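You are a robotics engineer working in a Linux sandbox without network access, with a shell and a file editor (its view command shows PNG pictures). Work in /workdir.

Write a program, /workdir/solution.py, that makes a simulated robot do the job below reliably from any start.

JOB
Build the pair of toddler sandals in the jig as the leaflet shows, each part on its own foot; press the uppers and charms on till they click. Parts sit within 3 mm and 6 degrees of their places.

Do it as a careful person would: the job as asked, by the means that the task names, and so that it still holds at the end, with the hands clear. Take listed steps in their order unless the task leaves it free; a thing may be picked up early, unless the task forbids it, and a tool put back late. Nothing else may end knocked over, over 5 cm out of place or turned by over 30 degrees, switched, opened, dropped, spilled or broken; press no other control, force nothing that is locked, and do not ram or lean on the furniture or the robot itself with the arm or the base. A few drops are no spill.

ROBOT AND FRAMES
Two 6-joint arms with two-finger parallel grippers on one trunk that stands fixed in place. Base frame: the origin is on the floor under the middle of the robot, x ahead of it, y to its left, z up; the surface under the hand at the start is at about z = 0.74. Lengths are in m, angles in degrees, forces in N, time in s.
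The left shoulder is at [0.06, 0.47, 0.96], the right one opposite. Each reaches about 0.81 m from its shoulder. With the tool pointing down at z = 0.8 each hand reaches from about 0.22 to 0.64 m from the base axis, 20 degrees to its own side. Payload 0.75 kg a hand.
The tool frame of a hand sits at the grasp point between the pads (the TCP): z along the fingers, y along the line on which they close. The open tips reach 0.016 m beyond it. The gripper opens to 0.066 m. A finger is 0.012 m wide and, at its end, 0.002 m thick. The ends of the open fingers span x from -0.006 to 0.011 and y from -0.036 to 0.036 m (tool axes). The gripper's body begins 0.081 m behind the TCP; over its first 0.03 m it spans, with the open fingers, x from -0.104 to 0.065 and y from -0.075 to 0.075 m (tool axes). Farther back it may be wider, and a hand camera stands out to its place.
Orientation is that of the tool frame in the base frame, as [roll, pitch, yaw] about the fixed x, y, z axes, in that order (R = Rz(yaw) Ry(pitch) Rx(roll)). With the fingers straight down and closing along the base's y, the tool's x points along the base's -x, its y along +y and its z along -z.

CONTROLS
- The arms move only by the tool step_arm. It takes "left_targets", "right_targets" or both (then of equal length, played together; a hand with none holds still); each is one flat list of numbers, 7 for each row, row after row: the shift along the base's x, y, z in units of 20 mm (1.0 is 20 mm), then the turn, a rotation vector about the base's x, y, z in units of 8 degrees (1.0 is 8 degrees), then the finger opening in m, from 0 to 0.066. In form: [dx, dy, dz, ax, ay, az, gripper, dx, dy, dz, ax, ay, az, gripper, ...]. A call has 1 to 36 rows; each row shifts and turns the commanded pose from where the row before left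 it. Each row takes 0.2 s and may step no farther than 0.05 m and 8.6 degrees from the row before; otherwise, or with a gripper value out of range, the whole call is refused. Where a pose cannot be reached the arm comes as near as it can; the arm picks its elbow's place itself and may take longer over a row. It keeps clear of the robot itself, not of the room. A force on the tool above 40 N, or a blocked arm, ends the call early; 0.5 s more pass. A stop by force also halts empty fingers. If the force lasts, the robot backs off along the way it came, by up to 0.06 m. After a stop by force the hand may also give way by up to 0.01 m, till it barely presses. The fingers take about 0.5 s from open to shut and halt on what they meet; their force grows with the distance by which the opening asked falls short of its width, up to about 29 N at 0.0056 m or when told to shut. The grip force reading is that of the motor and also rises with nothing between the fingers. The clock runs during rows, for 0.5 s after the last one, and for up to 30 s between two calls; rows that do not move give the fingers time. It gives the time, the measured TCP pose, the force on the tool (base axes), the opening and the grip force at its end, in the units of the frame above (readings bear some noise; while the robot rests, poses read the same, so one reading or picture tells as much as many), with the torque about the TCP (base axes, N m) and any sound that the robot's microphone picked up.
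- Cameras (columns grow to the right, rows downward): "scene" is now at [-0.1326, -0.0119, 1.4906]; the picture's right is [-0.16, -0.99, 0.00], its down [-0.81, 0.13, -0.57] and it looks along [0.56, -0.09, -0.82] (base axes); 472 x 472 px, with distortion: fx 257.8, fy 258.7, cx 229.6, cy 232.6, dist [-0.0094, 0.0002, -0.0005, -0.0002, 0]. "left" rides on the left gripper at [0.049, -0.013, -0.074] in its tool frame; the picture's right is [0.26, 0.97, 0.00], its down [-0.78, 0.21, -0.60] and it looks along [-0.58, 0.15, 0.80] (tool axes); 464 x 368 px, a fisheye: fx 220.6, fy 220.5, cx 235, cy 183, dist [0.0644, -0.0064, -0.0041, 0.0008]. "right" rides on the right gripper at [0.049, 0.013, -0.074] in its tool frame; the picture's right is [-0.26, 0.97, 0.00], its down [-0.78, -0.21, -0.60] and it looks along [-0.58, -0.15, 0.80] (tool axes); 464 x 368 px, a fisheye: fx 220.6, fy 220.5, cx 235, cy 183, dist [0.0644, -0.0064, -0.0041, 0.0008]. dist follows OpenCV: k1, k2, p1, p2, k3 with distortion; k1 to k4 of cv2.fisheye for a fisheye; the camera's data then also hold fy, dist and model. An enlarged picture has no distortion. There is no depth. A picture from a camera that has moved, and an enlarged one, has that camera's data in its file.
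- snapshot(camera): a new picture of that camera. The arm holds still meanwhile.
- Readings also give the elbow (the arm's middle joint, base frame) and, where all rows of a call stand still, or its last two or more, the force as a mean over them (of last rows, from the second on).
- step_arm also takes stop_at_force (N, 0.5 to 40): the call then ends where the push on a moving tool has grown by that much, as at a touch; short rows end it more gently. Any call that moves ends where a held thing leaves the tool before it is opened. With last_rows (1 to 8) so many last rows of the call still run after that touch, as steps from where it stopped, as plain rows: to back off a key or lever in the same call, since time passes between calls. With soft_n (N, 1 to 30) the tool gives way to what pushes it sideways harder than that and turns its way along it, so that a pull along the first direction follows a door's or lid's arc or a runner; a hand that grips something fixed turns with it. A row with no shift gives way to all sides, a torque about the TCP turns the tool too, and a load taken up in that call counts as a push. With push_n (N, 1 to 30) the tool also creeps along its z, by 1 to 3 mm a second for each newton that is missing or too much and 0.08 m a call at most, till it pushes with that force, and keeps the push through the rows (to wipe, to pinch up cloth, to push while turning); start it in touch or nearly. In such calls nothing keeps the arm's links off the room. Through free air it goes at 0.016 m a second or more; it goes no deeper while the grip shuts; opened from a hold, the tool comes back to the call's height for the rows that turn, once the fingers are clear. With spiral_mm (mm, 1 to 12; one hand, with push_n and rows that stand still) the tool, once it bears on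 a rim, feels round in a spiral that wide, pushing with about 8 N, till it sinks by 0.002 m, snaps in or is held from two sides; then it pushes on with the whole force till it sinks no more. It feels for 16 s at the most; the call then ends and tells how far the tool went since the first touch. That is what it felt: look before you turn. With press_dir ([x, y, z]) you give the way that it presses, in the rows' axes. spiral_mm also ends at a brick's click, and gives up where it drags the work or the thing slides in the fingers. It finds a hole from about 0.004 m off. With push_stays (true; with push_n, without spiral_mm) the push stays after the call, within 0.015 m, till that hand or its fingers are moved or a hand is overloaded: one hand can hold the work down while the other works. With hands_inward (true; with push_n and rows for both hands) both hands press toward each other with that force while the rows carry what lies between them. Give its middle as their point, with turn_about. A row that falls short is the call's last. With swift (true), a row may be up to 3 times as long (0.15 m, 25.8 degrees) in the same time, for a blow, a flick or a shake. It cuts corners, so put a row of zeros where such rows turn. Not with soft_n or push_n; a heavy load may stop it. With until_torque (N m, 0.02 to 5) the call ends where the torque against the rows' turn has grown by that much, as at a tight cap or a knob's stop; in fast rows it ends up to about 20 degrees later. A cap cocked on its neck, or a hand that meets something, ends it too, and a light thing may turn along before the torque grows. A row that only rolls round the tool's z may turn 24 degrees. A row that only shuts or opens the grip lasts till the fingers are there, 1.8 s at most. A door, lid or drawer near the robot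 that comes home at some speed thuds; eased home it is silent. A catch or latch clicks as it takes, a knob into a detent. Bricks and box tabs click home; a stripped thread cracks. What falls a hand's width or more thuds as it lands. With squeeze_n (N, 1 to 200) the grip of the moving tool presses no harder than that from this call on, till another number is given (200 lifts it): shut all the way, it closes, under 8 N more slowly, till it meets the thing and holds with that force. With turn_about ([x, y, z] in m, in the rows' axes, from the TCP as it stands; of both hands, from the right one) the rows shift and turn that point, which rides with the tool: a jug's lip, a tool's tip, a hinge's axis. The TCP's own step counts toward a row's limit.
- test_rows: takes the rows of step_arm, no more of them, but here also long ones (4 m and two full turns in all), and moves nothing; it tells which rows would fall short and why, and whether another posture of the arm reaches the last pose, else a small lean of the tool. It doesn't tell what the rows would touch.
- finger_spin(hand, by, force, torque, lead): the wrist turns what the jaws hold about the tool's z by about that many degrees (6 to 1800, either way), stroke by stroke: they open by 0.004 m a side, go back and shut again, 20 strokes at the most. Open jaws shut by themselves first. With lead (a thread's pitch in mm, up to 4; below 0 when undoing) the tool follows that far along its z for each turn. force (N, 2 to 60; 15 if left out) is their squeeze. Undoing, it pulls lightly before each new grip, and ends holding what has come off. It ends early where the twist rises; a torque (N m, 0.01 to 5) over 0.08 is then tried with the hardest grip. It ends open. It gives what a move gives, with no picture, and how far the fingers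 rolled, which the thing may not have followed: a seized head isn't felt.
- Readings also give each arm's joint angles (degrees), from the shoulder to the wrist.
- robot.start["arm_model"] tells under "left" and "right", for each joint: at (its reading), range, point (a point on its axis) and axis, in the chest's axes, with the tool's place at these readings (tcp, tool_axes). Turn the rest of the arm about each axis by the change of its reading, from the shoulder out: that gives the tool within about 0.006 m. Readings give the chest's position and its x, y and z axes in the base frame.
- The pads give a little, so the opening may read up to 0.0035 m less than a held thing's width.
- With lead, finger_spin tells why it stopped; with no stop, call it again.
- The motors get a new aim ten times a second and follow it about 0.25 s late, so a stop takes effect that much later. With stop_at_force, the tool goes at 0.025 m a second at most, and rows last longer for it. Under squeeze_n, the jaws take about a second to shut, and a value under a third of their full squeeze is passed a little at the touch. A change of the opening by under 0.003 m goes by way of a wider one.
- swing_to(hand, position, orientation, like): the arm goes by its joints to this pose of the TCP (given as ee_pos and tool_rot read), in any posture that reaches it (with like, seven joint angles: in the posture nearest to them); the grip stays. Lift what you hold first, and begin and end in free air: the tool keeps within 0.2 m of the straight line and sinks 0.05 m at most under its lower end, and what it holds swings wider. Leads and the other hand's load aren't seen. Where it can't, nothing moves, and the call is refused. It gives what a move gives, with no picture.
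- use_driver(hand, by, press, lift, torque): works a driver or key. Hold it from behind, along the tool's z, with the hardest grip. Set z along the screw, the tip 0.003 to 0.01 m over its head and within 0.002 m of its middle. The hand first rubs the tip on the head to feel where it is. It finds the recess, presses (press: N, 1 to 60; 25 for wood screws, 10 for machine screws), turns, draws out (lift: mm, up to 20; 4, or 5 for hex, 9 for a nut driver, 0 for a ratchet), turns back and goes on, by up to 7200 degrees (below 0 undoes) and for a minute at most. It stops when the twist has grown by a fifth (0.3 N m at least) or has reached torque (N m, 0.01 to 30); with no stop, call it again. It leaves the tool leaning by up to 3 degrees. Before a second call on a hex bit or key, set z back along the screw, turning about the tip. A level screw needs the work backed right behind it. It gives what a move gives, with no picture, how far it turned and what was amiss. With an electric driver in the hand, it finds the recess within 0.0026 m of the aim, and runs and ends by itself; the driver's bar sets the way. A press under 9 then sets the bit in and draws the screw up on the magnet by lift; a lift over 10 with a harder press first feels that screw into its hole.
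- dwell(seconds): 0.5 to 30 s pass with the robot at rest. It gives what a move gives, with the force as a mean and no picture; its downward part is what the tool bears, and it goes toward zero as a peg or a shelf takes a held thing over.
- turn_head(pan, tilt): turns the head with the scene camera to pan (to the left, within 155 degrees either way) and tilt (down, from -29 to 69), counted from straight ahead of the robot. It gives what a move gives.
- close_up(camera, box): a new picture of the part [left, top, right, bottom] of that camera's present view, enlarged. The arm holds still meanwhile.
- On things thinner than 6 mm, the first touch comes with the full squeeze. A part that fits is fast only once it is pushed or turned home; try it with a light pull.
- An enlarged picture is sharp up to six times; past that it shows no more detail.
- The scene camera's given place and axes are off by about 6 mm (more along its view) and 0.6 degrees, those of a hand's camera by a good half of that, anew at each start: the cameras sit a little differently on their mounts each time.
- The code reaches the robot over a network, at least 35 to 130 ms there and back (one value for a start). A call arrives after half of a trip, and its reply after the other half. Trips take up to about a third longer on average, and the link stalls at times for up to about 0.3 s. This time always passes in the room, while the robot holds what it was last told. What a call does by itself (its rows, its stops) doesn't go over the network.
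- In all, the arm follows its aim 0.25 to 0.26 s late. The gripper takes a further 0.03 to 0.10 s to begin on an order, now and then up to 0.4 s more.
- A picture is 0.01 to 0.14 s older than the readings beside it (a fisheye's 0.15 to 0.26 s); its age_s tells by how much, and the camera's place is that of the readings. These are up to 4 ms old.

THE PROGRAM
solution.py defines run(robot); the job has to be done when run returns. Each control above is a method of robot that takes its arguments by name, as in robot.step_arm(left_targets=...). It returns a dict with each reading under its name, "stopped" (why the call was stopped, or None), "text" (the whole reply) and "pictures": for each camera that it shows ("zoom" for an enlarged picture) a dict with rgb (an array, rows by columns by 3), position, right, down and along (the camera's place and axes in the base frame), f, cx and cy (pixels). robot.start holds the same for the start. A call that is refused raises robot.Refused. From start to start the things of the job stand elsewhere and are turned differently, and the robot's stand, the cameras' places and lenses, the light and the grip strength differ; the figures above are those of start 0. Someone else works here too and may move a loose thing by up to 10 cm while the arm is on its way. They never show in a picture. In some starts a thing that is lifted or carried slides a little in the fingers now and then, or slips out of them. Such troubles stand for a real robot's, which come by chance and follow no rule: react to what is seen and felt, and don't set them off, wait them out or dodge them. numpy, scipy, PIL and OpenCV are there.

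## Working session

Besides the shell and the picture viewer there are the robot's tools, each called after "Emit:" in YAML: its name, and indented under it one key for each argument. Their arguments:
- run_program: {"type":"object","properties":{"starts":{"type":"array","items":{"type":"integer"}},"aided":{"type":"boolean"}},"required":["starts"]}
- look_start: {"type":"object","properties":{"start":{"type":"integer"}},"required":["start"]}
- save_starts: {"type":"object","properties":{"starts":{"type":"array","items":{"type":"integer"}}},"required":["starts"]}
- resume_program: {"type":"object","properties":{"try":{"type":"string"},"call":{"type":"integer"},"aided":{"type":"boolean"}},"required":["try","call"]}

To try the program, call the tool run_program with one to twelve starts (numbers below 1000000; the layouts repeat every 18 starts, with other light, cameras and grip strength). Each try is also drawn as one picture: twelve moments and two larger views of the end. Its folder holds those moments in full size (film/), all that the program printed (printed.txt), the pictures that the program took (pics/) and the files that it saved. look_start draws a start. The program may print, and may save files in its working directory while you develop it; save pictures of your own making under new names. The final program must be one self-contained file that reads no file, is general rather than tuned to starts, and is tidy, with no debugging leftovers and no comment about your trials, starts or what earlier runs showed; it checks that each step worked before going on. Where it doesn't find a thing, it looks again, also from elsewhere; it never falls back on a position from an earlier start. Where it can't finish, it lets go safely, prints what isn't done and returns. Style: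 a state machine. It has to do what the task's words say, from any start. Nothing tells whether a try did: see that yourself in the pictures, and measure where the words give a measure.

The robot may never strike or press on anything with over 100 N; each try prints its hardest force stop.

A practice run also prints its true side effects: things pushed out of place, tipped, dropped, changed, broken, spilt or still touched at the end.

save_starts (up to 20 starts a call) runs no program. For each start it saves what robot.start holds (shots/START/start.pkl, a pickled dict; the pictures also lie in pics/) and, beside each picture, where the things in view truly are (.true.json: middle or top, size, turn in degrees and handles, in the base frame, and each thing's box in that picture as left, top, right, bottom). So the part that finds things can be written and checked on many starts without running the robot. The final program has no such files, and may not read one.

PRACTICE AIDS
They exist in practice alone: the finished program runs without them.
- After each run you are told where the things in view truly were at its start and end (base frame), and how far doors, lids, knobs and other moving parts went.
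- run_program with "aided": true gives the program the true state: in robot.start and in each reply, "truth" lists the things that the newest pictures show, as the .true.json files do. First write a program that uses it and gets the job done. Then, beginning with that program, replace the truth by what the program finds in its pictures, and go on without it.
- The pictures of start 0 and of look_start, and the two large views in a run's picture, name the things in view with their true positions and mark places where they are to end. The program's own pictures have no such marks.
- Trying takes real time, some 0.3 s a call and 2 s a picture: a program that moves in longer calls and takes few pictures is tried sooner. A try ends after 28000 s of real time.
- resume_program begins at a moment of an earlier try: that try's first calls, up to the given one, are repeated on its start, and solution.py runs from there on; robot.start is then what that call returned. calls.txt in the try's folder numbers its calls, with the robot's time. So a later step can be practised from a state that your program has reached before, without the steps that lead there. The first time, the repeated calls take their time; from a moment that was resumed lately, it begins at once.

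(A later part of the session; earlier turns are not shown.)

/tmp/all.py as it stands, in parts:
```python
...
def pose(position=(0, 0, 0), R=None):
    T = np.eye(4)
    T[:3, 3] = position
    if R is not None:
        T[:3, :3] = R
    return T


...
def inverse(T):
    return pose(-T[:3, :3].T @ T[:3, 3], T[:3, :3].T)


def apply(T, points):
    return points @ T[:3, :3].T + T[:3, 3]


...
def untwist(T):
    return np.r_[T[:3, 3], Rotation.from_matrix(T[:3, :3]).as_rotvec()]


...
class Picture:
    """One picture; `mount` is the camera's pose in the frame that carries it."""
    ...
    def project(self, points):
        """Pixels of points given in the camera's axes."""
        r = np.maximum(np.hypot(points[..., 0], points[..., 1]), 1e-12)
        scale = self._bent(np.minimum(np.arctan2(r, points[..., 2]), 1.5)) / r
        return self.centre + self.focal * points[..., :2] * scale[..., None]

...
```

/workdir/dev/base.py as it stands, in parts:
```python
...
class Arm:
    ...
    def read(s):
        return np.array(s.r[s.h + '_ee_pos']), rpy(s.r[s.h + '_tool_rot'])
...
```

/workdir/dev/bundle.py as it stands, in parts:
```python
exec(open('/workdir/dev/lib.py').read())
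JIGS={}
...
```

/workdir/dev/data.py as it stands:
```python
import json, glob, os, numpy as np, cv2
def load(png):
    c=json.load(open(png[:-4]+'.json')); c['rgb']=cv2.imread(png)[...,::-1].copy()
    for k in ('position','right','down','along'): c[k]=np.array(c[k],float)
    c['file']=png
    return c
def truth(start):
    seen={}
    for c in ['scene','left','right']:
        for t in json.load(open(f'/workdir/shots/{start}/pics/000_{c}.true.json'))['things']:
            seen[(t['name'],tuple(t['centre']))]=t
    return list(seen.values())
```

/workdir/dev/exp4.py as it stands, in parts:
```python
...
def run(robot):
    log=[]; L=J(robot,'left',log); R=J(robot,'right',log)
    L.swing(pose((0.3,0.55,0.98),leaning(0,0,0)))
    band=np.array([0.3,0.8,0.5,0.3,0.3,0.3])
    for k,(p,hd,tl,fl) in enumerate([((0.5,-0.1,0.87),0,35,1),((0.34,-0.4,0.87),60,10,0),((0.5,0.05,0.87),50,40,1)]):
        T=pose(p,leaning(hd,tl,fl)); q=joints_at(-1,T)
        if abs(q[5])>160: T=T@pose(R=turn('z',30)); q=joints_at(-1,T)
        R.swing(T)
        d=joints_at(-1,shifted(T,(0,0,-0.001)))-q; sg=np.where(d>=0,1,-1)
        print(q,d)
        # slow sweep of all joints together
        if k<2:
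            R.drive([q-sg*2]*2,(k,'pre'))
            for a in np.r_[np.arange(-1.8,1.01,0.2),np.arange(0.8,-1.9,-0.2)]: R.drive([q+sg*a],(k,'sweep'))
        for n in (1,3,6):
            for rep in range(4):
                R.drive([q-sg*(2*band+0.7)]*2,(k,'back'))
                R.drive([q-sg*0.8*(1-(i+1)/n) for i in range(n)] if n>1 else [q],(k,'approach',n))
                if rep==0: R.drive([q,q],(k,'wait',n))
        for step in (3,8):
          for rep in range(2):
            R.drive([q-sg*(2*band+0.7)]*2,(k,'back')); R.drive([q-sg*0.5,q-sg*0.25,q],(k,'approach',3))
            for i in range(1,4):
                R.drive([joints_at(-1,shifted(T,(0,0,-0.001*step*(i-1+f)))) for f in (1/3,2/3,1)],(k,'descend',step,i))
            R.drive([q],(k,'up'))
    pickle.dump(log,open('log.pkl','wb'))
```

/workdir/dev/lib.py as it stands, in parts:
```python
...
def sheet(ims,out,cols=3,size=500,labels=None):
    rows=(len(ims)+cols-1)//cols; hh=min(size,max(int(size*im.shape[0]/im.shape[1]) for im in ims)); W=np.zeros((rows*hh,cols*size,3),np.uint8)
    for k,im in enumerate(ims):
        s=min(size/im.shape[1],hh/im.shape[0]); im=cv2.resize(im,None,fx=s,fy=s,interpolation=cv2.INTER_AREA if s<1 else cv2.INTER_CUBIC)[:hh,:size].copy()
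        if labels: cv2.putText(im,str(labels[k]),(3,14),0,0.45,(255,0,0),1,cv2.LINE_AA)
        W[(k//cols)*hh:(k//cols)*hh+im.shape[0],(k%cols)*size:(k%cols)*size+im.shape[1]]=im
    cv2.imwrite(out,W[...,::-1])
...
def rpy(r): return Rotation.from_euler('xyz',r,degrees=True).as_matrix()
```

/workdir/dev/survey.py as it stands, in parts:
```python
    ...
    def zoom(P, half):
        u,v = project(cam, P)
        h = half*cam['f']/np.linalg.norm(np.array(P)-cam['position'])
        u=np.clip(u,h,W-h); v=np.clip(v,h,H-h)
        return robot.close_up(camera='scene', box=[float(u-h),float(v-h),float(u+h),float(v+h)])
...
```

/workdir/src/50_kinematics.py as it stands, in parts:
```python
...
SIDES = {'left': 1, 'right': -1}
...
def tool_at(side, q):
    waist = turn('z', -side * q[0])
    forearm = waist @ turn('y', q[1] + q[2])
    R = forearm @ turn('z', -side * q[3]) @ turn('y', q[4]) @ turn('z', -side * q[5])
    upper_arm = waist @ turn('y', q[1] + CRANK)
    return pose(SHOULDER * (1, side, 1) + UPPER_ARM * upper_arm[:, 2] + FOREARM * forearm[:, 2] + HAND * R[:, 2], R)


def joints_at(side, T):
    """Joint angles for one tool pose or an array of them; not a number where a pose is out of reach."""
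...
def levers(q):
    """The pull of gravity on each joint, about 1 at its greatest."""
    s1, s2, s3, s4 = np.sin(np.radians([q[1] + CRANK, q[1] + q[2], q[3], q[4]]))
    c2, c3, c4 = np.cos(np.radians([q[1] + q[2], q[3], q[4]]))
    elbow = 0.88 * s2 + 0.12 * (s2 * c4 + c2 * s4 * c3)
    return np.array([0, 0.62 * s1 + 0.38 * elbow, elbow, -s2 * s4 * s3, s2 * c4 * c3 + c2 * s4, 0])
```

```bash
cd /workdir && cat > /tmp/t.py <<'EOF'
exec(open('/workdir/dev/lib.py').read())
W,H=400,260
img=np.full((H*4,W*3,3),255,np.uint8)
cols=[(255,0,0),(0,150,0),(0,0,255)]
for s in range(3):
    log=pickle.load(open(f'runs/007_start{s}/log.pkl','rb'))
    for k in (0,1):
        L=[l for l in log if l['tag'][:2]==(k,'sweep')]
        c=np.array([l['qs'][-1] for l in L]); r=np.array([l['read'] for l in L]); m=c.mean(0)
        for j in range(6):
            ox,oy=(j%3)*W+W//2,(k*2+j//3)*H+H//2
            off=(r-c).mean(0)[j]
            pts=np.c_[ox+(c[:,j]-m[j])*110,oy-(r[:,j]-m[j]-off)*80].astype(np.int32)
            cv2.polylines(img,[pts],False,cols[s],1,cv2.LINE_AA)
            for p in pts: cv2.circle(img,tuple(int(v) for v in p),2,cols[s],-1)
            cv2.putText(img,f'q{j} off {off:.2f}',(ox-190,oy-110+s*14),0,0.45,cols[s])
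cv2.imwrite('/tmp/m1.png',img)
for s in range(3):
    log=pickle.load(open(f'runs/007_start{s}/log.pkl','rb'))
    for k in range(3):
        for n in (1,3,6):
            L=[l for l in log if l['tag']==(k,'approach',n)]
            e=np.array([l['read']-l['qs'][-1] for l in L]); d=np.array([(tool_at(-1,l['read'])-tool_at(-1,l['qs'][-1]))[:3,3]*1000 for l in L])
            w=[l for l in log if l['tag']==(k,'wait',n)][0]
            print(s,k,n,e.mean(0),e.std(0),d.mean(0),d.std(0),'wait',np.abs(w['read']-L[0]['read']).max().round(2))
        if s==0:
          for i,l in enumerate(log):
            if l['tag'][:2]==(k,'descend'):
                if l['tag'][3]==1: base=log[i-1]
                print('   desc',l['tag'][2:],(tool_at(-1,l['read'])-tool_at(-1,base['read']))[:3,3]*1000,(l['read']-l['qs'][-1])-(base['read']-base['qs'][-1]),l['F'])
EOF
python3 /tmp/t.py
```

```text
0 0 1 [-0.22  0.61 -0.22  0.42  0.35 -0.12] [0.05 0.15 0.22 0.12 0.17 0.18] [ 0.38 -2.4  -5.5 ] [0.7  0.35 0.72] wait 0.17
0 0 3 [-0.32  0.58  0.04  0.15  0.11  0.03] [0.05 0.06 0.17 0.19 0.16 0.26] [ 0.94 -3.54 -6.17] [0.47 0.42 0.49] wait 0.14
0 0 6 [-0.35  0.61  0.11  0.19  0.08  0.13] [0.05 0.06 0.24 0.09 0.23 0.07] [ 0.8  -3.98 -6.97] [0.73 0.43 0.93] wait 0.12
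   desc (3, 1) [-0.8 -0.  -2.9] [ 0.07 -0.1   0.16 -0.05 -0.01  0.12] [0.6, 0.4, 1.9]
   desc (3, 2) [-1.   0.2 -7.5] [ 0.09  0.09  0.12 -0.03 -0.06 -0.07] [0.2, -0.7, 1.7]
   desc (3, 3) [-0.4  1.  -9.3] [ 0.08  0.08 -0.08  0.03 -0.06 -0.12] [1.0, 0.7, 2.5]
   desc (3, 1) [-0.5  0.3 -2.9] [ 0.09 -0.04  0.09 -0.19 -0.02  0.24] [0.4, 0.7, 2.7]
   desc (3, 2) [-1.1  0.3 -5.5] [ 0.14 -0.14  0.2  -0.21  0.    0.29] [0.6, 0.6, 1.9]
   desc (3, 3) [-1.5  0.5 -8.6] [ 0.18 -0.17  0.28 -0.23 -0.07  0.27] [0.8, 0.0, 1.3]
   desc (8, 1) [ 0.6  0.4 -6.9] [-0.01  0.06 -0.35  0.16  0.28 -0.17] [0.9, 0.0, 2.8]
   desc (8, 2) [  0.   -0.1 -15.7] [-0.02 -0.04  0.01  0.06 -0.05 -0.16] [1.8, 0.3, 1.8]
   desc (8, 3) [ -0.7  -0.5 -24.7] [-0.02 -0.05  0.21  0.08 -0.18 -0.26] [1.0, 0.9, 1.5]
   desc (8, 1) [-0.1 -0.3 -6.7] [ 0.04 -0.18  0.15 -0.26 -0.02  0.2 ] [0.3, 1.9, 2.3]
   desc (8, 2) [ -0.9  -0.7 -16.8] [ 0.04  0.    0.13 -0.03  0.08  0.02] [-0.4, -1.2, 0.8]
   desc (8, 3) [ -0.1  -0.3 -23.1] [ 0.01 -0.1   0.04 -0.11  0.02  0.06] [0.4, 0.6, 1.2]
0 1 1 [-0.51 -0.21 -0.05 -0.3   0.41  0.26] [0.1  0.23 0.13 0.11 0.06 0.18] [-0.15 -3.12  1.03] [0.68 0.3  0.69] wait 0.08
0 1 3 [-0.57  0.05  0.05 -0.21  0.15  0.09] [0.17 0.13 0.09 0.23 0.15 0.33] [-0.26 -3.34 -0.6 ] [0.39 0.48 0.59] wait 0.5
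0 1 6 [-0.35 -0.03  0.16 -0.05 -0.01  0.04] [0.08 0.1  0.07 0.04 0.03 0.09] [-0.55 -1.97 -0.52] [0.38 0.47 0.23] wait 0.18
   desc (3, 1) [-0.4  0.5 -3.7] [ 0.08  0.09  0.07  0.08 -0.1   0.1 ] [0.1, 0.2, 1.3]
   desc (3, 2) [-0.9  0.6 -6.9] [ 0.12  0.04  0.19  0.08 -0.17  0.13] [1.1, 0.4, 1.3]
   desc (3, 3) [-0.5  0.8 -9.9] [ 0.15  0.11  0.1   0.07 -0.16  0.17] [0.2, -0.9, 2.7]
   desc (3, 1) [-0.8  1.1 -2.7] [ 0.31 -0.02 -0.08 -0.2   0.29  0.17] [0.6, -1.1, 2.3]
   desc (3, 2) [-0.9  1.  -5.5] [ 0.29 -0.08 -0.06 -0.22  0.31  0.28] [0.8, 0.0, 1.9]
   desc (3, 3) [-0.5  1.  -8.7] [ 0.3   0.08 -0.22 -0.29  0.43  0.44] [0.1, -0.9, 2.1]
   desc (8, 1) [-0.5  1.6 -8.5] [ 0.13  0.01  0.17  0.48 -0.24 -0.34] [0.6, 0.1, 1.6]
   desc (8, 2) [ -0.5   1.3 -16.6] [ 0.11 -0.02  0.23  0.41 -0.36 -0.31] [1.2, 0.2, 2.0]
   desc (8, 3) [ -0.1   1.5 -24.2] [ 0.13  0.    0.09  0.4  -0.23 -0.47] [-0.1, 0.4, 2.6]
   desc (8, 1) [-0.3  0.6 -8.6] [ 0.08  0.12  0.02  0.11 -0.04 -0.12] [0.2, -0.5, 1.6]
   desc (8, 2) [  0.5   0.9 -16.6] [ 0.15  0.23 -0.12  0.05 -0.09 -0.2 ] [0.8, 0.1, 1.7]
   desc (8, 3) [  0.4   0.9 -24.6] [ 0.17  0.21 -0.09  0.03 -0.13  0.02] [-0.3, -0.4, 2.5]
0 2 1 [-0.11  0.45  0.24 -0.46  0.21  0.76] [0.06 0.27 0.39 0.19 0.14 0.2 ] [ 0.15 -3.2  -7.6 ] [0.91 0.83 1.36] wait 0.12
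0 2 3 [-0.31  0.68  0.11 -0.    0.4   0.18] [0.1  0.2  0.31 0.33 0.2  0.3 ] [ 1.05 -4.44 -9.8 ] [1.05 0.37 1.46] wait 0.2
0 2 6 [-0.37  0.68  0.13 -0.12  0.3   0.15] [0.08 0.1  0.03 0.17 0.11 0.16] [ 1.87 -4.85 -9.65] [0.44 0.64 1.1 ] wait 0.25
   desc (3, 1) [ 0.2  0.5 -3.4] [ 0.    0.1  -0.06  0.07 -0.17 -0.09] [0.7, -0.2, 2.2]
   desc (3, 2) [-0.4  0.6 -5.5] [ 0.04 -0.1   0.21  0.09 -0.37 -0.12] [0.7, 0.8, 0.3]
   desc (3, 3) [-0.4  0.9 -8.3] [ 0.05 -0.02 -0.03  0.17 -0.13 -0.14] [0.7, 0.5, 1.4]
   desc (3, 1) [-0.5  0.3 -6.1] [ 0.01  0.33 -0.12  0.23 -0.   -0.26] [-0.2, -1.4, 1.8]
   desc (3, 2) [-0.3  0.6 -7.8] [ 0.03  0.29 -0.25  0.12  0.1  -0.19] [-0.3, -1.1, 0.5]
   desc (3, 3) [ -0.5   0.7 -10.4] [ 0.05  0.23 -0.19  0.15  0.05 -0.13] [0.5, -0.2, 1.3]
   desc (8, 1) [-0.6 -0.5 -6.8] [ 0.01 -0.26  0.26  0.   -0.    0.  ] [0.8, 1.6, 1.6]
   desc (8, 2) [ -0.9  -0.8 -14. ] [ 0.06 -0.44  0.49 -0.24 -0.13  0.27] [0.5, 1.1, 1.3]
   desc (8, 3) [ -0.9  -0.4 -21.6] [ 0.07 -0.34  0.18 -0.15  0.16  0.24] [1.5, 1.3, 0.9]
   desc (8, 1) [ 0.4  0.4 -6.2] [-0.08  0.04 -0.44  0.45  0.44 -0.47] [0.2, -0.3, 2.0]
   desc (8, 2) [  1.1   1.3 -13.3] [-0.06  0.1  -0.6   0.39  0.19 -0.46] [1.1, 0.9, 1.7]
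   desc (8, 3) [  1.    1.5 -20.6] [-0.05  0.12 -0.81  0.48  0.47 -0.5 ] [0.6, 0.9, 2.3]
1 0 1 [-0.27  0.41  0.01  0.49  0.27 -0.46] [0.03 0.07 0.09 0.04 0.08 0.13] [ 0.08 -3.15 -4.95] [0.4  0.09 0.53] wait 0.29
1 0 3 [-0.3   0.59 -0.01  0.22  0.22 -0.07] [0.05 0.07 0.08 0.14 0.09 0.17] [ 0.7  -3.53 -6.19] [0.25 0.21 0.61] wait 0.09
1 0 6 [-0.3   0.58  0.19  0.24  0.17 -0.05] [0.02 0.12 0.13 0.13 0.19 0.17] [ 0.05 -4.15 -7.3 ] [0.57 0.46 1.54] wait 0.06
1 1 1 [-0.33  0.03  0.09 -0.25  0.04  0.33] [0.12 0.06 0.14 0.1  0.17 0.2 ] [-0.43 -2.33 -0.67] [0.5  0.45 0.45] wait 0.1
1 1 3 [-0.46  0.07  0.17 -0.12  0.04 -0.01] [0.14 0.09 0.06 0.19 0.16 0.22] [-0.81 -2.72 -1.13] [0.33 0.65 0.28] wait 0.06
1 1 6 [-0.35  0.2   0.01 -0.19  0.16  0.21] [0.1  0.06 0.05 0.09 0.1  0.06] [-0.52 -2.2  -1.17] [0.36 0.56 0.27] wait 0.03
1 2 1 [-0.23  0.51  0.35 -0.18  0.11  0.19] [0.04 0.16 0.27 0.21 0.17 0.18] [ 0.65 -4.   -8.77] [0.18 0.49 0.33] wait 0.27
1 2 3 [-0.33  0.61  0.28  0.06  0.23  0.14] [0.04 0.15 0.31 0.23 0.26 0.24] [ 1.1  -4.65 -9.81] [0.53 0.43 0.39] wait 0.08
1 2 6 [-0.3   0.67  0.45  0.03  0.05  0.07] [0.09 0.04 0.19 0.22 0.17 0.29] [  0.65  -4.7  -11.25] [0.42 0.82 1.14] wait 0.17
2 0 1 [-0.39  0.42  0.2   0.33  0.2  -0.23] [0.08 0.14 0.25 0.13 0.19 0.18] [ 0.5  -4.68 -5.95] [0.23 0.8  0.36] wait 0.25
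2 0 3 [-0.34  0.52  0.16  0.16  0.07 -0.01] [0.07 0.08 0.18 0.21 0.08 0.24] [ 0.7  -3.95 -6.34] [0.4  0.57 0.46] wait 0.1
2 0 6 [-0.39  0.56  0.16  0.19 -0.09  0.08] [0.02 0.07 0.12 0.11 0.19 0.14] [ 1.03 -3.83 -6.67] [0.13 0.33 0.38] wait 0.07
2 1 1 [-0.5  -0.1   0.13  0.03  0.29 -0.1 ] [0.2  0.08 0.14 0.11 0.05 0.22] [-1.15 -2.47 -0.15] [0.89 0.76 0.47] wait 0.3
2 1 3 [-0.45  0.01  0.15 -0.2   0.03  0.07] [0.14 0.12 0.12 0.22 0.11 0.26] [-0.55 -2.82 -0.75] [0.38 0.6  0.39] wait 0.14
2 1 6 [-0.42  0.2   0.07 -0.09  0.05 -0.08] [0.01 0.11 0.04 0.11 0.08 0.09] [-0.48 -2.37 -1.37] [0.22 0.29 0.46] wait 0.1
2 2 1 [-0.44  0.22  0.63  0.12  0.04 -0.06] [0.04 0.25 0.48 0.03 0.31 0.02] [ 1.8  -5.65 -7.18] [0.82 0.53 0.65] wait 0.36
2 2 3 [-0.33  0.66  0.2   0.02  0.21  0.18] [0.09 0.21 0.21 0.31 0.21 0.36] [ 1.31 -4.41 -9.77] [0.55 0.71 1.76] wait 0.11
2 2 6 [-0.31  0.52  0.48 -0.14  0.07  0.18] [0.04 0.1  0.14 0.24 0.1  0.16] [ 0.95 -4.9  -9.77] [0.6  0.3  0.61] wait 0.11
```

View /tmp/m1.png

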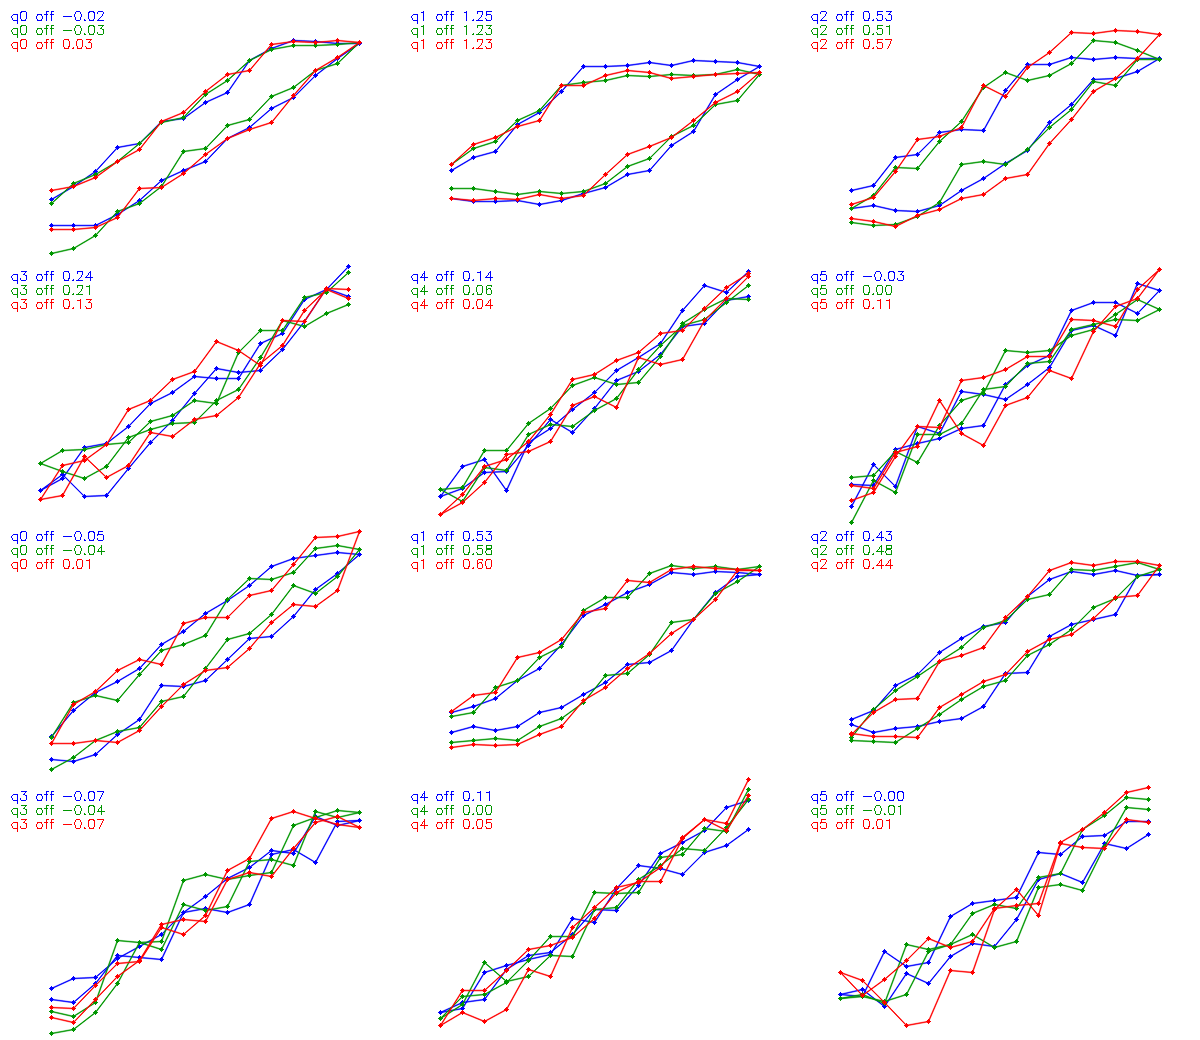

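```bash
cd /workdir && cat > /tmp/t.py <<'EOF'
exec(open('/workdir/dev/lib.py').read())
for run in ('006_start0','004_start0','005_start0'):
  log=pickle.load(open(f'runs/{run}/log.pkl','rb'))
  for h in SIDES:
    R=[l['r'] for l in log if l['kind'] in('move','swing') and l['h']==h]
    if len(R)<5: continue
    D=[];P=[]
    for r in R:
        T=pose(r[h+'_ee_pos'],rpy(r[h+'_tool_rot'])); q=np.delete(r[h+'_joint angles'],2)
        D.append(joints_at(SIDES[h],T)-q); Tq=tool_at(SIDES[h],q); P.append(np.r_[(T-Tq)[:3,3]*1000,np.degrees(untwist(T@inverse(Tq))[3:])])
    D=np.array(D);P=np.array(P); print(run,h,len(R),np.median(D,0),D.std(0),P.mean(0),P.std(0))
log=pickle.load(open(f'runs/004_start0/log.pkl','rb'))
R=[l['r'] for l in log if l['kind']=='move' and l['h']=='right'][-49:-18]
for r in R: print(r['right_ee_pos'],r['right_tool_rot'],r['right_joint angles'],r['right_elbow'])
EOF
python3 /tmp/t.py
```

```text
006_start0 left 26 [-0.01 -0.1   0.09 -0.02 -0.01  0.09] [0.04 0.03 0.05 0.11 0.07 0.14] [-0.34  0.3   0.2  -0.    0.03  0.06] [0.25 0.24 0.3  0.05 0.05 0.05]
006_start0 right 62 [-0.01 -0.09  0.09  0.06 -0.01 -0.02] [0.04 0.04 0.06 0.11 0.07 0.12] [-0.37 -0.25  0.14  0.01  0.04 -0.03] [0.26 0.3  0.31 0.06 0.05 0.06]
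004_start0 right 61 [ 0.   -0.1   0.09  0.04  0.01 -0.  ] [0.03 0.03 0.05 0.07 0.06 0.07] [-0.29 -0.25  0.38  0.02  0.03 -0.03] [0.23 0.29 0.32 0.05 0.04 0.07]
005_start0 left 33 [-0.01 -0.08  0.08 -0.    0.02  0.05] [0.05 0.05 0.04 0.06 0.05 0.08] [-0.27  0.24  0.12 -0.    0.01  0.05] [0.3  0.28 0.34 0.05 0.06 0.06]
005_start0 right 33 [ 0.   -0.07  0.09  0.02  0.02  0.05] [0.04 0.03 0.04 0.06 0.06 0.09] [-0.35 -0.1   0.06  0.02  0.   -0.05] [0.3  0.27 0.24 0.05 0.05 0.06]
[0.4703, -0.1131, 0.8332] [178.4, -28.4, 0.1] [49.0, 36.2, 0.0, 85.6, -32.5, 44.7, -110.0] [0.208, -0.3, 1.167]
[0.4701, -0.1132, 0.833] [178.3, -28.4, 0.1] [49.0, 36.2, 0.0, 85.6, -32.5, 44.7, -110.0] [0.208, -0.3, 1.167]
[0.47, -0.1132, 0.8327] [178.3, -28.4, 0.2] [49.0, 36.2, 0.0, 85.7, -32.5, 44.7, -110.0] [0.208, -0.3, 1.167]
[0.4697, -0.1132, 0.8324] [178.3, -28.4, 0.2] [49.0, 36.3, 0.0, 85.7, -32.5, 44.7, -110.0] [0.208, -0.3, 1.167]
[0.4696, -0.113, 0.832] [178.3, -28.4, 0.2] [49.0, 36.3, 0.0, 85.7, -32.5, 44.6, -110.0] [0.208, -0.3, 1.167]
[0.4697, -0.1135, 0.831] [178.2, -28.3, 0.2] [49.0, 36.4, 0.0, 85.7, -32.5, 44.6, -110.0] [0.2081, -0.2999, 1.1659]
[0.4697, -0.1135, 0.8309] [178.1, -28.3, 0.4] [49.0, 36.4, 0.0, 85.7, -32.5, 44.6, -110.2] [0.2079, -0.2991, 1.166]
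[0.4694, -0.1133, 0.8304] [178.0, -28.2, 0.6] [49.0, 36.5, 0.0, 85.7, -32.4, 44.6, -110.3] [0.2079, -0.2991, 1.166]
[0.4696, -0.1127, 0.829] [177.9, -28.0, 0.8] [49.0, 36.7, 0.0, 85.4, -32.3, 44.7, -110.6] [0.2091, -0.2991, 1.165]
[0.4697, -0.1127, 0.8291] [177.9, -28.0, 0.8] [49.0, 36.8, 0.0, 85.4, -32.3, 44.7, -110.6] [0.209, -0.2978, 1.1651]
[0.4698, -0.1126, 0.8291] [177.9, -28.0, 0.8] [49.0, 36.8, 0.0, 85.3, -32.3, 44.7, -110.6] [0.209, -0.2978, 1.1651]
[0.4699, -0.1126, 0.8291] [177.9, -28.1, 0.8] [49.0, 36.8, 0.0, 85.3, -32.3, 44.7, -110.6] [0.209, -0.2978, 1.1651]
[0.4699, -0.1127, 0.829] [177.9, -28.1, 0.7] [49.0, 36.8, 0.0, 85.3, -32.3, 44.7, -110.5] [0.209, -0.2978, 1.1651]
[0.4699, -0.1127, 0.829] [177.9, -28.1, 0.7] [49.0, 36.8, 0.0, 85.4, -32.3, 44.7, -110.5] [0.209, -0.2978, 1.1651]
[0.47, -0.1128, 0.829] [177.9, -28.1, 0.5] [49.0, 36.8, 0.0, 85.4, -32.4, 44.7, -110.3] [0.209, -0.2978, 1.1651]
[0.4692, -0.1144, 0.8276] [177.8, -28.0, 0.4] [49.0, 36.8, 0.0, 85.7, -32.5, 44.6, -110.0] [0.209, -0.2978, 1.1651]
[0.4685, -0.1148, 0.8263] [177.8, -28.0, 0.4] [49.0, 36.8, 0.0, 85.9, -32.6, 44.5, -109.8] [0.209, -0.2978, 1.1651]
[0.468, -0.1156, 0.8255] [177.7, -27.9, 0.4] [49.0, 36.8, 0.0, 86.1, -32.7, 44.4, -109.7] [0.209, -0.2978, 1.1651]
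[0.467, -0.1148, 0.8255] [177.7, -27.9, 0.5] [49.2, 36.8, 0.0, 86.1, -32.7, 44.4, -109.7] [0.209, -0.2978, 1.1651]
[0.4666, -0.1151, 0.8254] [177.6, -27.9, 0.5] [49.2, 36.8, 0.0, 86.1, -32.7, 44.6, -109.7] [0.208, -0.2979, 1.165]
[0.4663, -0.1153, 0.8254] [177.5, -27.8, 0.5] [49.2, 36.8, 0.0, 86.1, -32.7, 44.7, -109.7] [0.208, -0.2979, 1.165]
[0.4664, -0.1137, 0.8264] [177.5, -27.9, 0.6] [49.3, 36.8, 0.0, 85.9, -32.7, 44.9, -109.7] [0.208, -0.2979, 1.165]
[0.4652, -0.1124, 0.8269] [177.5, -27.9, 0.7] [49.5, 36.8, 0.0, 85.8, -32.6, 45.1, -109.7] [0.2082, -0.297, 1.165]
[0.4655, -0.1119, 0.8278] [177.6, -28.0, 0.6] [49.5, 36.8, 0.0, 85.6, -32.6, 45.1, -109.7] [0.207, -0.297, 1.165]
[0.4656, -0.1116, 0.8279] [177.6, -28.0, 0.6] [49.6, 36.8, 0.0, 85.6, -32.6, 45.0, -109.7] [0.207, -0.297, 1.165]
[0.4659, -0.1113, 0.8276] [177.7, -28.0, 0.6] [49.6, 36.8, 0.0, 85.6, -32.6, 45.0, -109.7] [0.207, -0.297, 1.165]
[0.466, -0.111, 0.8276] [177.8, -28.0, 0.6] [49.6, 36.8, 0.0, 85.6, -32.6, 44.9, -109.7] [0.207, -0.297, 1.165]
[0.4658, -0.1105, 0.8278] [177.9, -28.1, 0.6] [49.6, 36.8, 0.0, 85.6, -32.6, 44.8, -109.7] [0.207, -0.297, 1.165]
[0.4655, -0.1107, 0.8273] [177.9, -28.0, 0.7] [49.6, 36.8, 0.0, 85.7, -32.6, 44.7, -109.7] [0.207, -0.297, 1.165]
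[0.465, -0.1111, 0.8264] [177.8, -28.0, 0.7] [49.6, 36.8, 0.0, 85.9, -32.6, 44.6, -109.7] [0.207, -0.297, 1.165]
[0.4636, -0.1124, 0.8243] [177.6, -27.8, 0.9] [49.6, 36.8, 0.0, 86.3, -32.7, 44.4, -109.7] [0.207, -0.297, 1.165]
```

```bash
cd /workdir && cat > /tmp/t.py <<'EOF'
exec(open('/workdir/dev/lib.py').read())
ims=[]
for s in range(18):
    p=Picture(load(f'shots/{s}/pics/000_scene.png'))
    X,Y=np.meshgrid(np.arange(1.05,0.1,-0.004),np.arange(0.95,-0.95,-0.004),indexing='ij')
    px=p.project(apply(inverse(p.stated),np.stack([X,Y,X*0+0.74],-1)))
    ims.append(cv2.remap(p.raw,px[...,0].astype('f'),px[...,1].astype('f'),cv2.INTER_LINEAR))
sheet(ims,'/tmp/m1.png',3,600,list(range(18)))
EOF
python3 /tmp/t.py
```

```text
(no output)
```

View /tmp/m1.png

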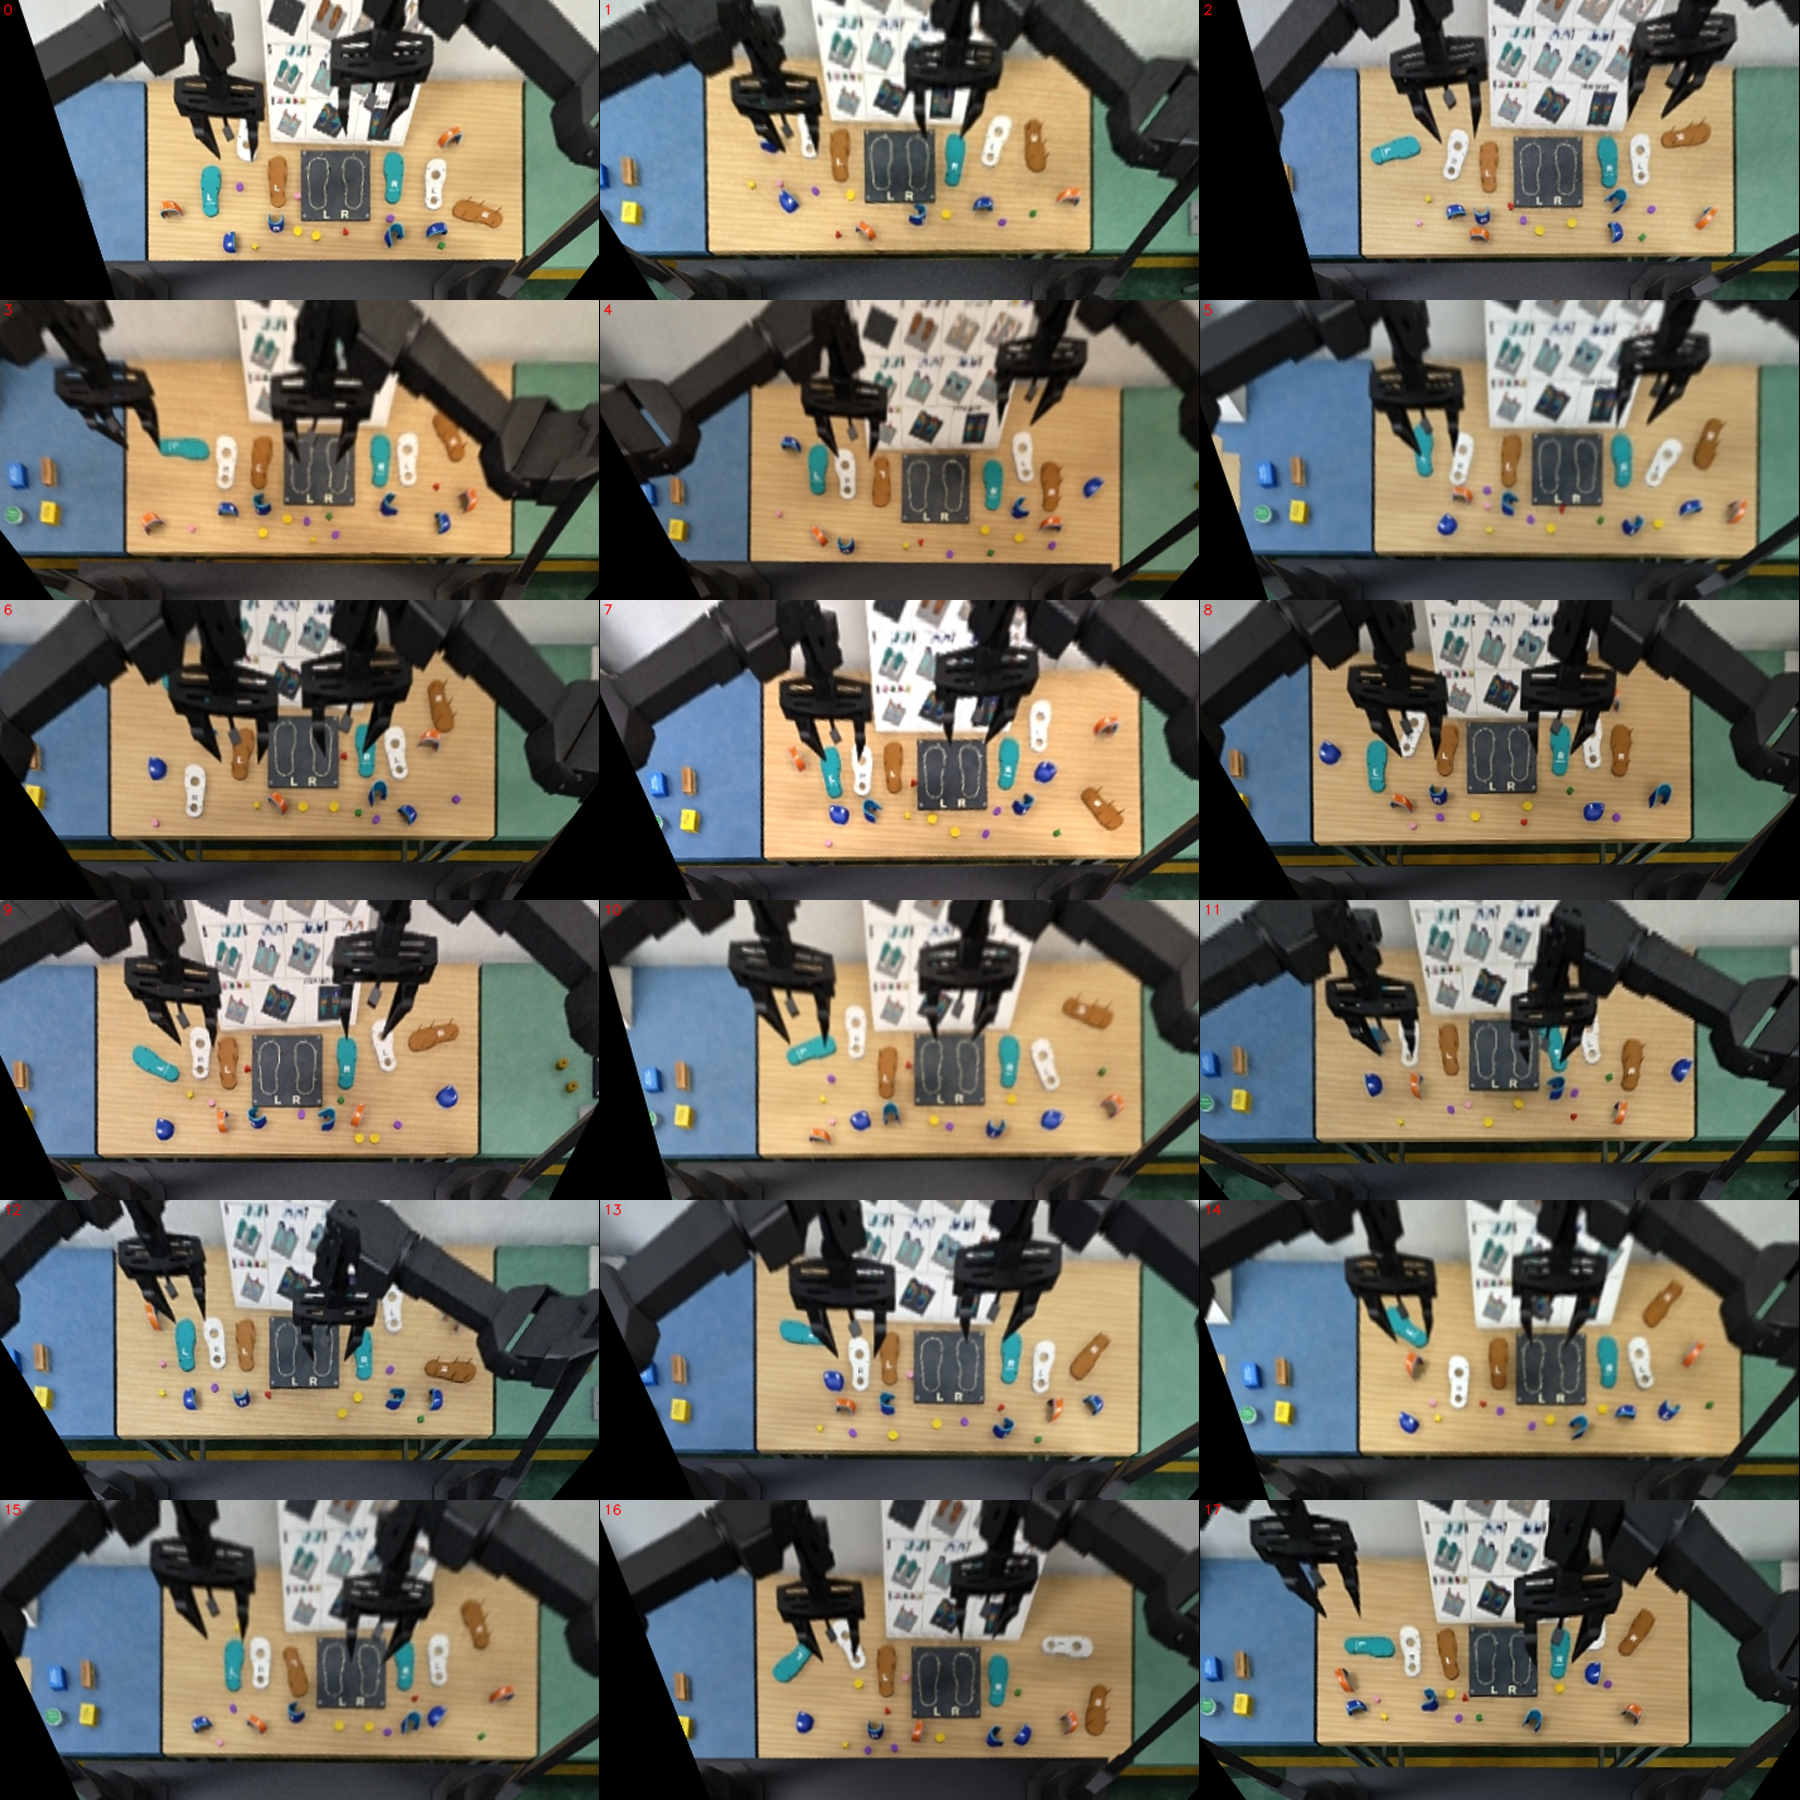

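```bash
cd /workdir && cat >> src/50_kinematics.py <<'EOF'


def jacobian(side, q):
    """Shift (m) and turn (rad) of the tool, in the base's axes, for a degree of each joint."""
    T = tool_at(side, q)
    columns = []
    for step in np.eye(6) * 0.01:
        moved = tool_at(side, q + step)
        columns.append(np.r_[moved[:3, 3] - T[:3, 3], untwist(moved @ inverse(T))[3:]] / 0.01)
    return np.array(columns).T
EOF
cat > /tmp/t.py <<'EOF'
exec(open('/workdir/dev/lib.py').read())
for run in ('006_start0','005_start0','004_start0'):
    log=pickle.load(open(f'runs/{run}/log.pkl','rb'))
    X=[];Y=[]
    for l in log:
        if l['kind']!='move' or run[:3]=='004': continue
        h=l['h']; sd=SIDES[h]; r=l['r']
        q=joints_at(sd,pose(r[h+'_ee_pos'],rpy(r[h+'_tool_rot']))); qc=joints_at(sd,pose(l['p'],l['R']))
        tau=jacobian(sd,q).T@np.r_[r[h+'_wrist_force'],r[h+'_wrist_torque']]*57.3
        X.append(np.c_[q-qc,levers(q),np.ones(6)]); Y.append(tau)
    if not X: continue
    X=np.array(X);Y=np.array(Y)
    for j in range(6):
        c,*_=np.linalg.lstsq(X[:,j],Y[:,j],rcond=None); print(run,j,c,'Nm/deg; resid',(Y[:,j]-X[:,j]@c).std().round(2),Y[:,j].std().round(2),X[:,j,0].std().round(2))
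EOF
python3 /tmp/t.py
```

```text
006_start0 0 [ 1.26  0.   -0.06] Nm/deg; resid 0.35 0.47 0.25
006_start0 1 [ 0.6  -0.61  0.07] Nm/deg; resid 0.49 0.67 0.77
006_start0 2 [ 1.55  0.23 -0.7 ] Nm/deg; resid 0.53 1.01 0.55
006_start0 3 [-0.07  0.15  0.  ] Nm/deg; resid 0.1 0.11 0.41
006_start0 4 [ 0.74 -0.55  0.28] Nm/deg; resid 0.65 0.68 0.29
006_start0 5 [ 0.04  0.   -0.01] Nm/deg; resid 0.04 0.05 0.49
005_start0 0 [ 0.34  0.   -0.  ] Nm/deg; resid 0.18 0.2 0.25
005_start0 1 [ 0.18 -0.74  0.24] Nm/deg; resid 0.57 0.63 1.49
005_start0 2 [ 0.28  4.1  -2.74] Nm/deg; resid 0.47 0.63 0.74
005_start0 3 [-0.06  0.14 -0.  ] Nm/deg; resid 0.15 0.16 1.03
005_start0 4 [ 0.02 -0.15 -0.05] Nm/deg; resid 0.11 0.12 1.57
005_start0 5 [0.01 0.   0.  ] Nm/deg; resid 0.04 0.04 1.44
```

```bash
cd /workdir && cat > /tmp/t.py <<'EOF'
exec(open('/workdir/dev/lib.py').read())
print({s:{t['foot_top_z'][0] for t in truth(s)} for s in range(18)})
ims=[]
for s in range(9):
    ims+= [load(f)['rgb'] for f in sorted(glob.glob(f'runs/003_start{s}/pics/*zoom.png'))[2:3]]
sheet(ims,'/tmp/m1.png',3,520,list(range(9)))
EOF
python3 /tmp/t.py
```

```text
{0: {0.74}, 1: {0.74}, 2: {0.74}, 3: {0.74}, 4: {0.74}, 5: {0.74}, 6: {0.74}, 7: {0.74}, 8: {0.74}, 9: {0.74}, 10: {0.74}, 11: {0.74}, 12: {0.74}, 13: {0.74}, 14: {0.74}, 15: {0.74}, 16: {0.74}, 17: {0.74}}
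```

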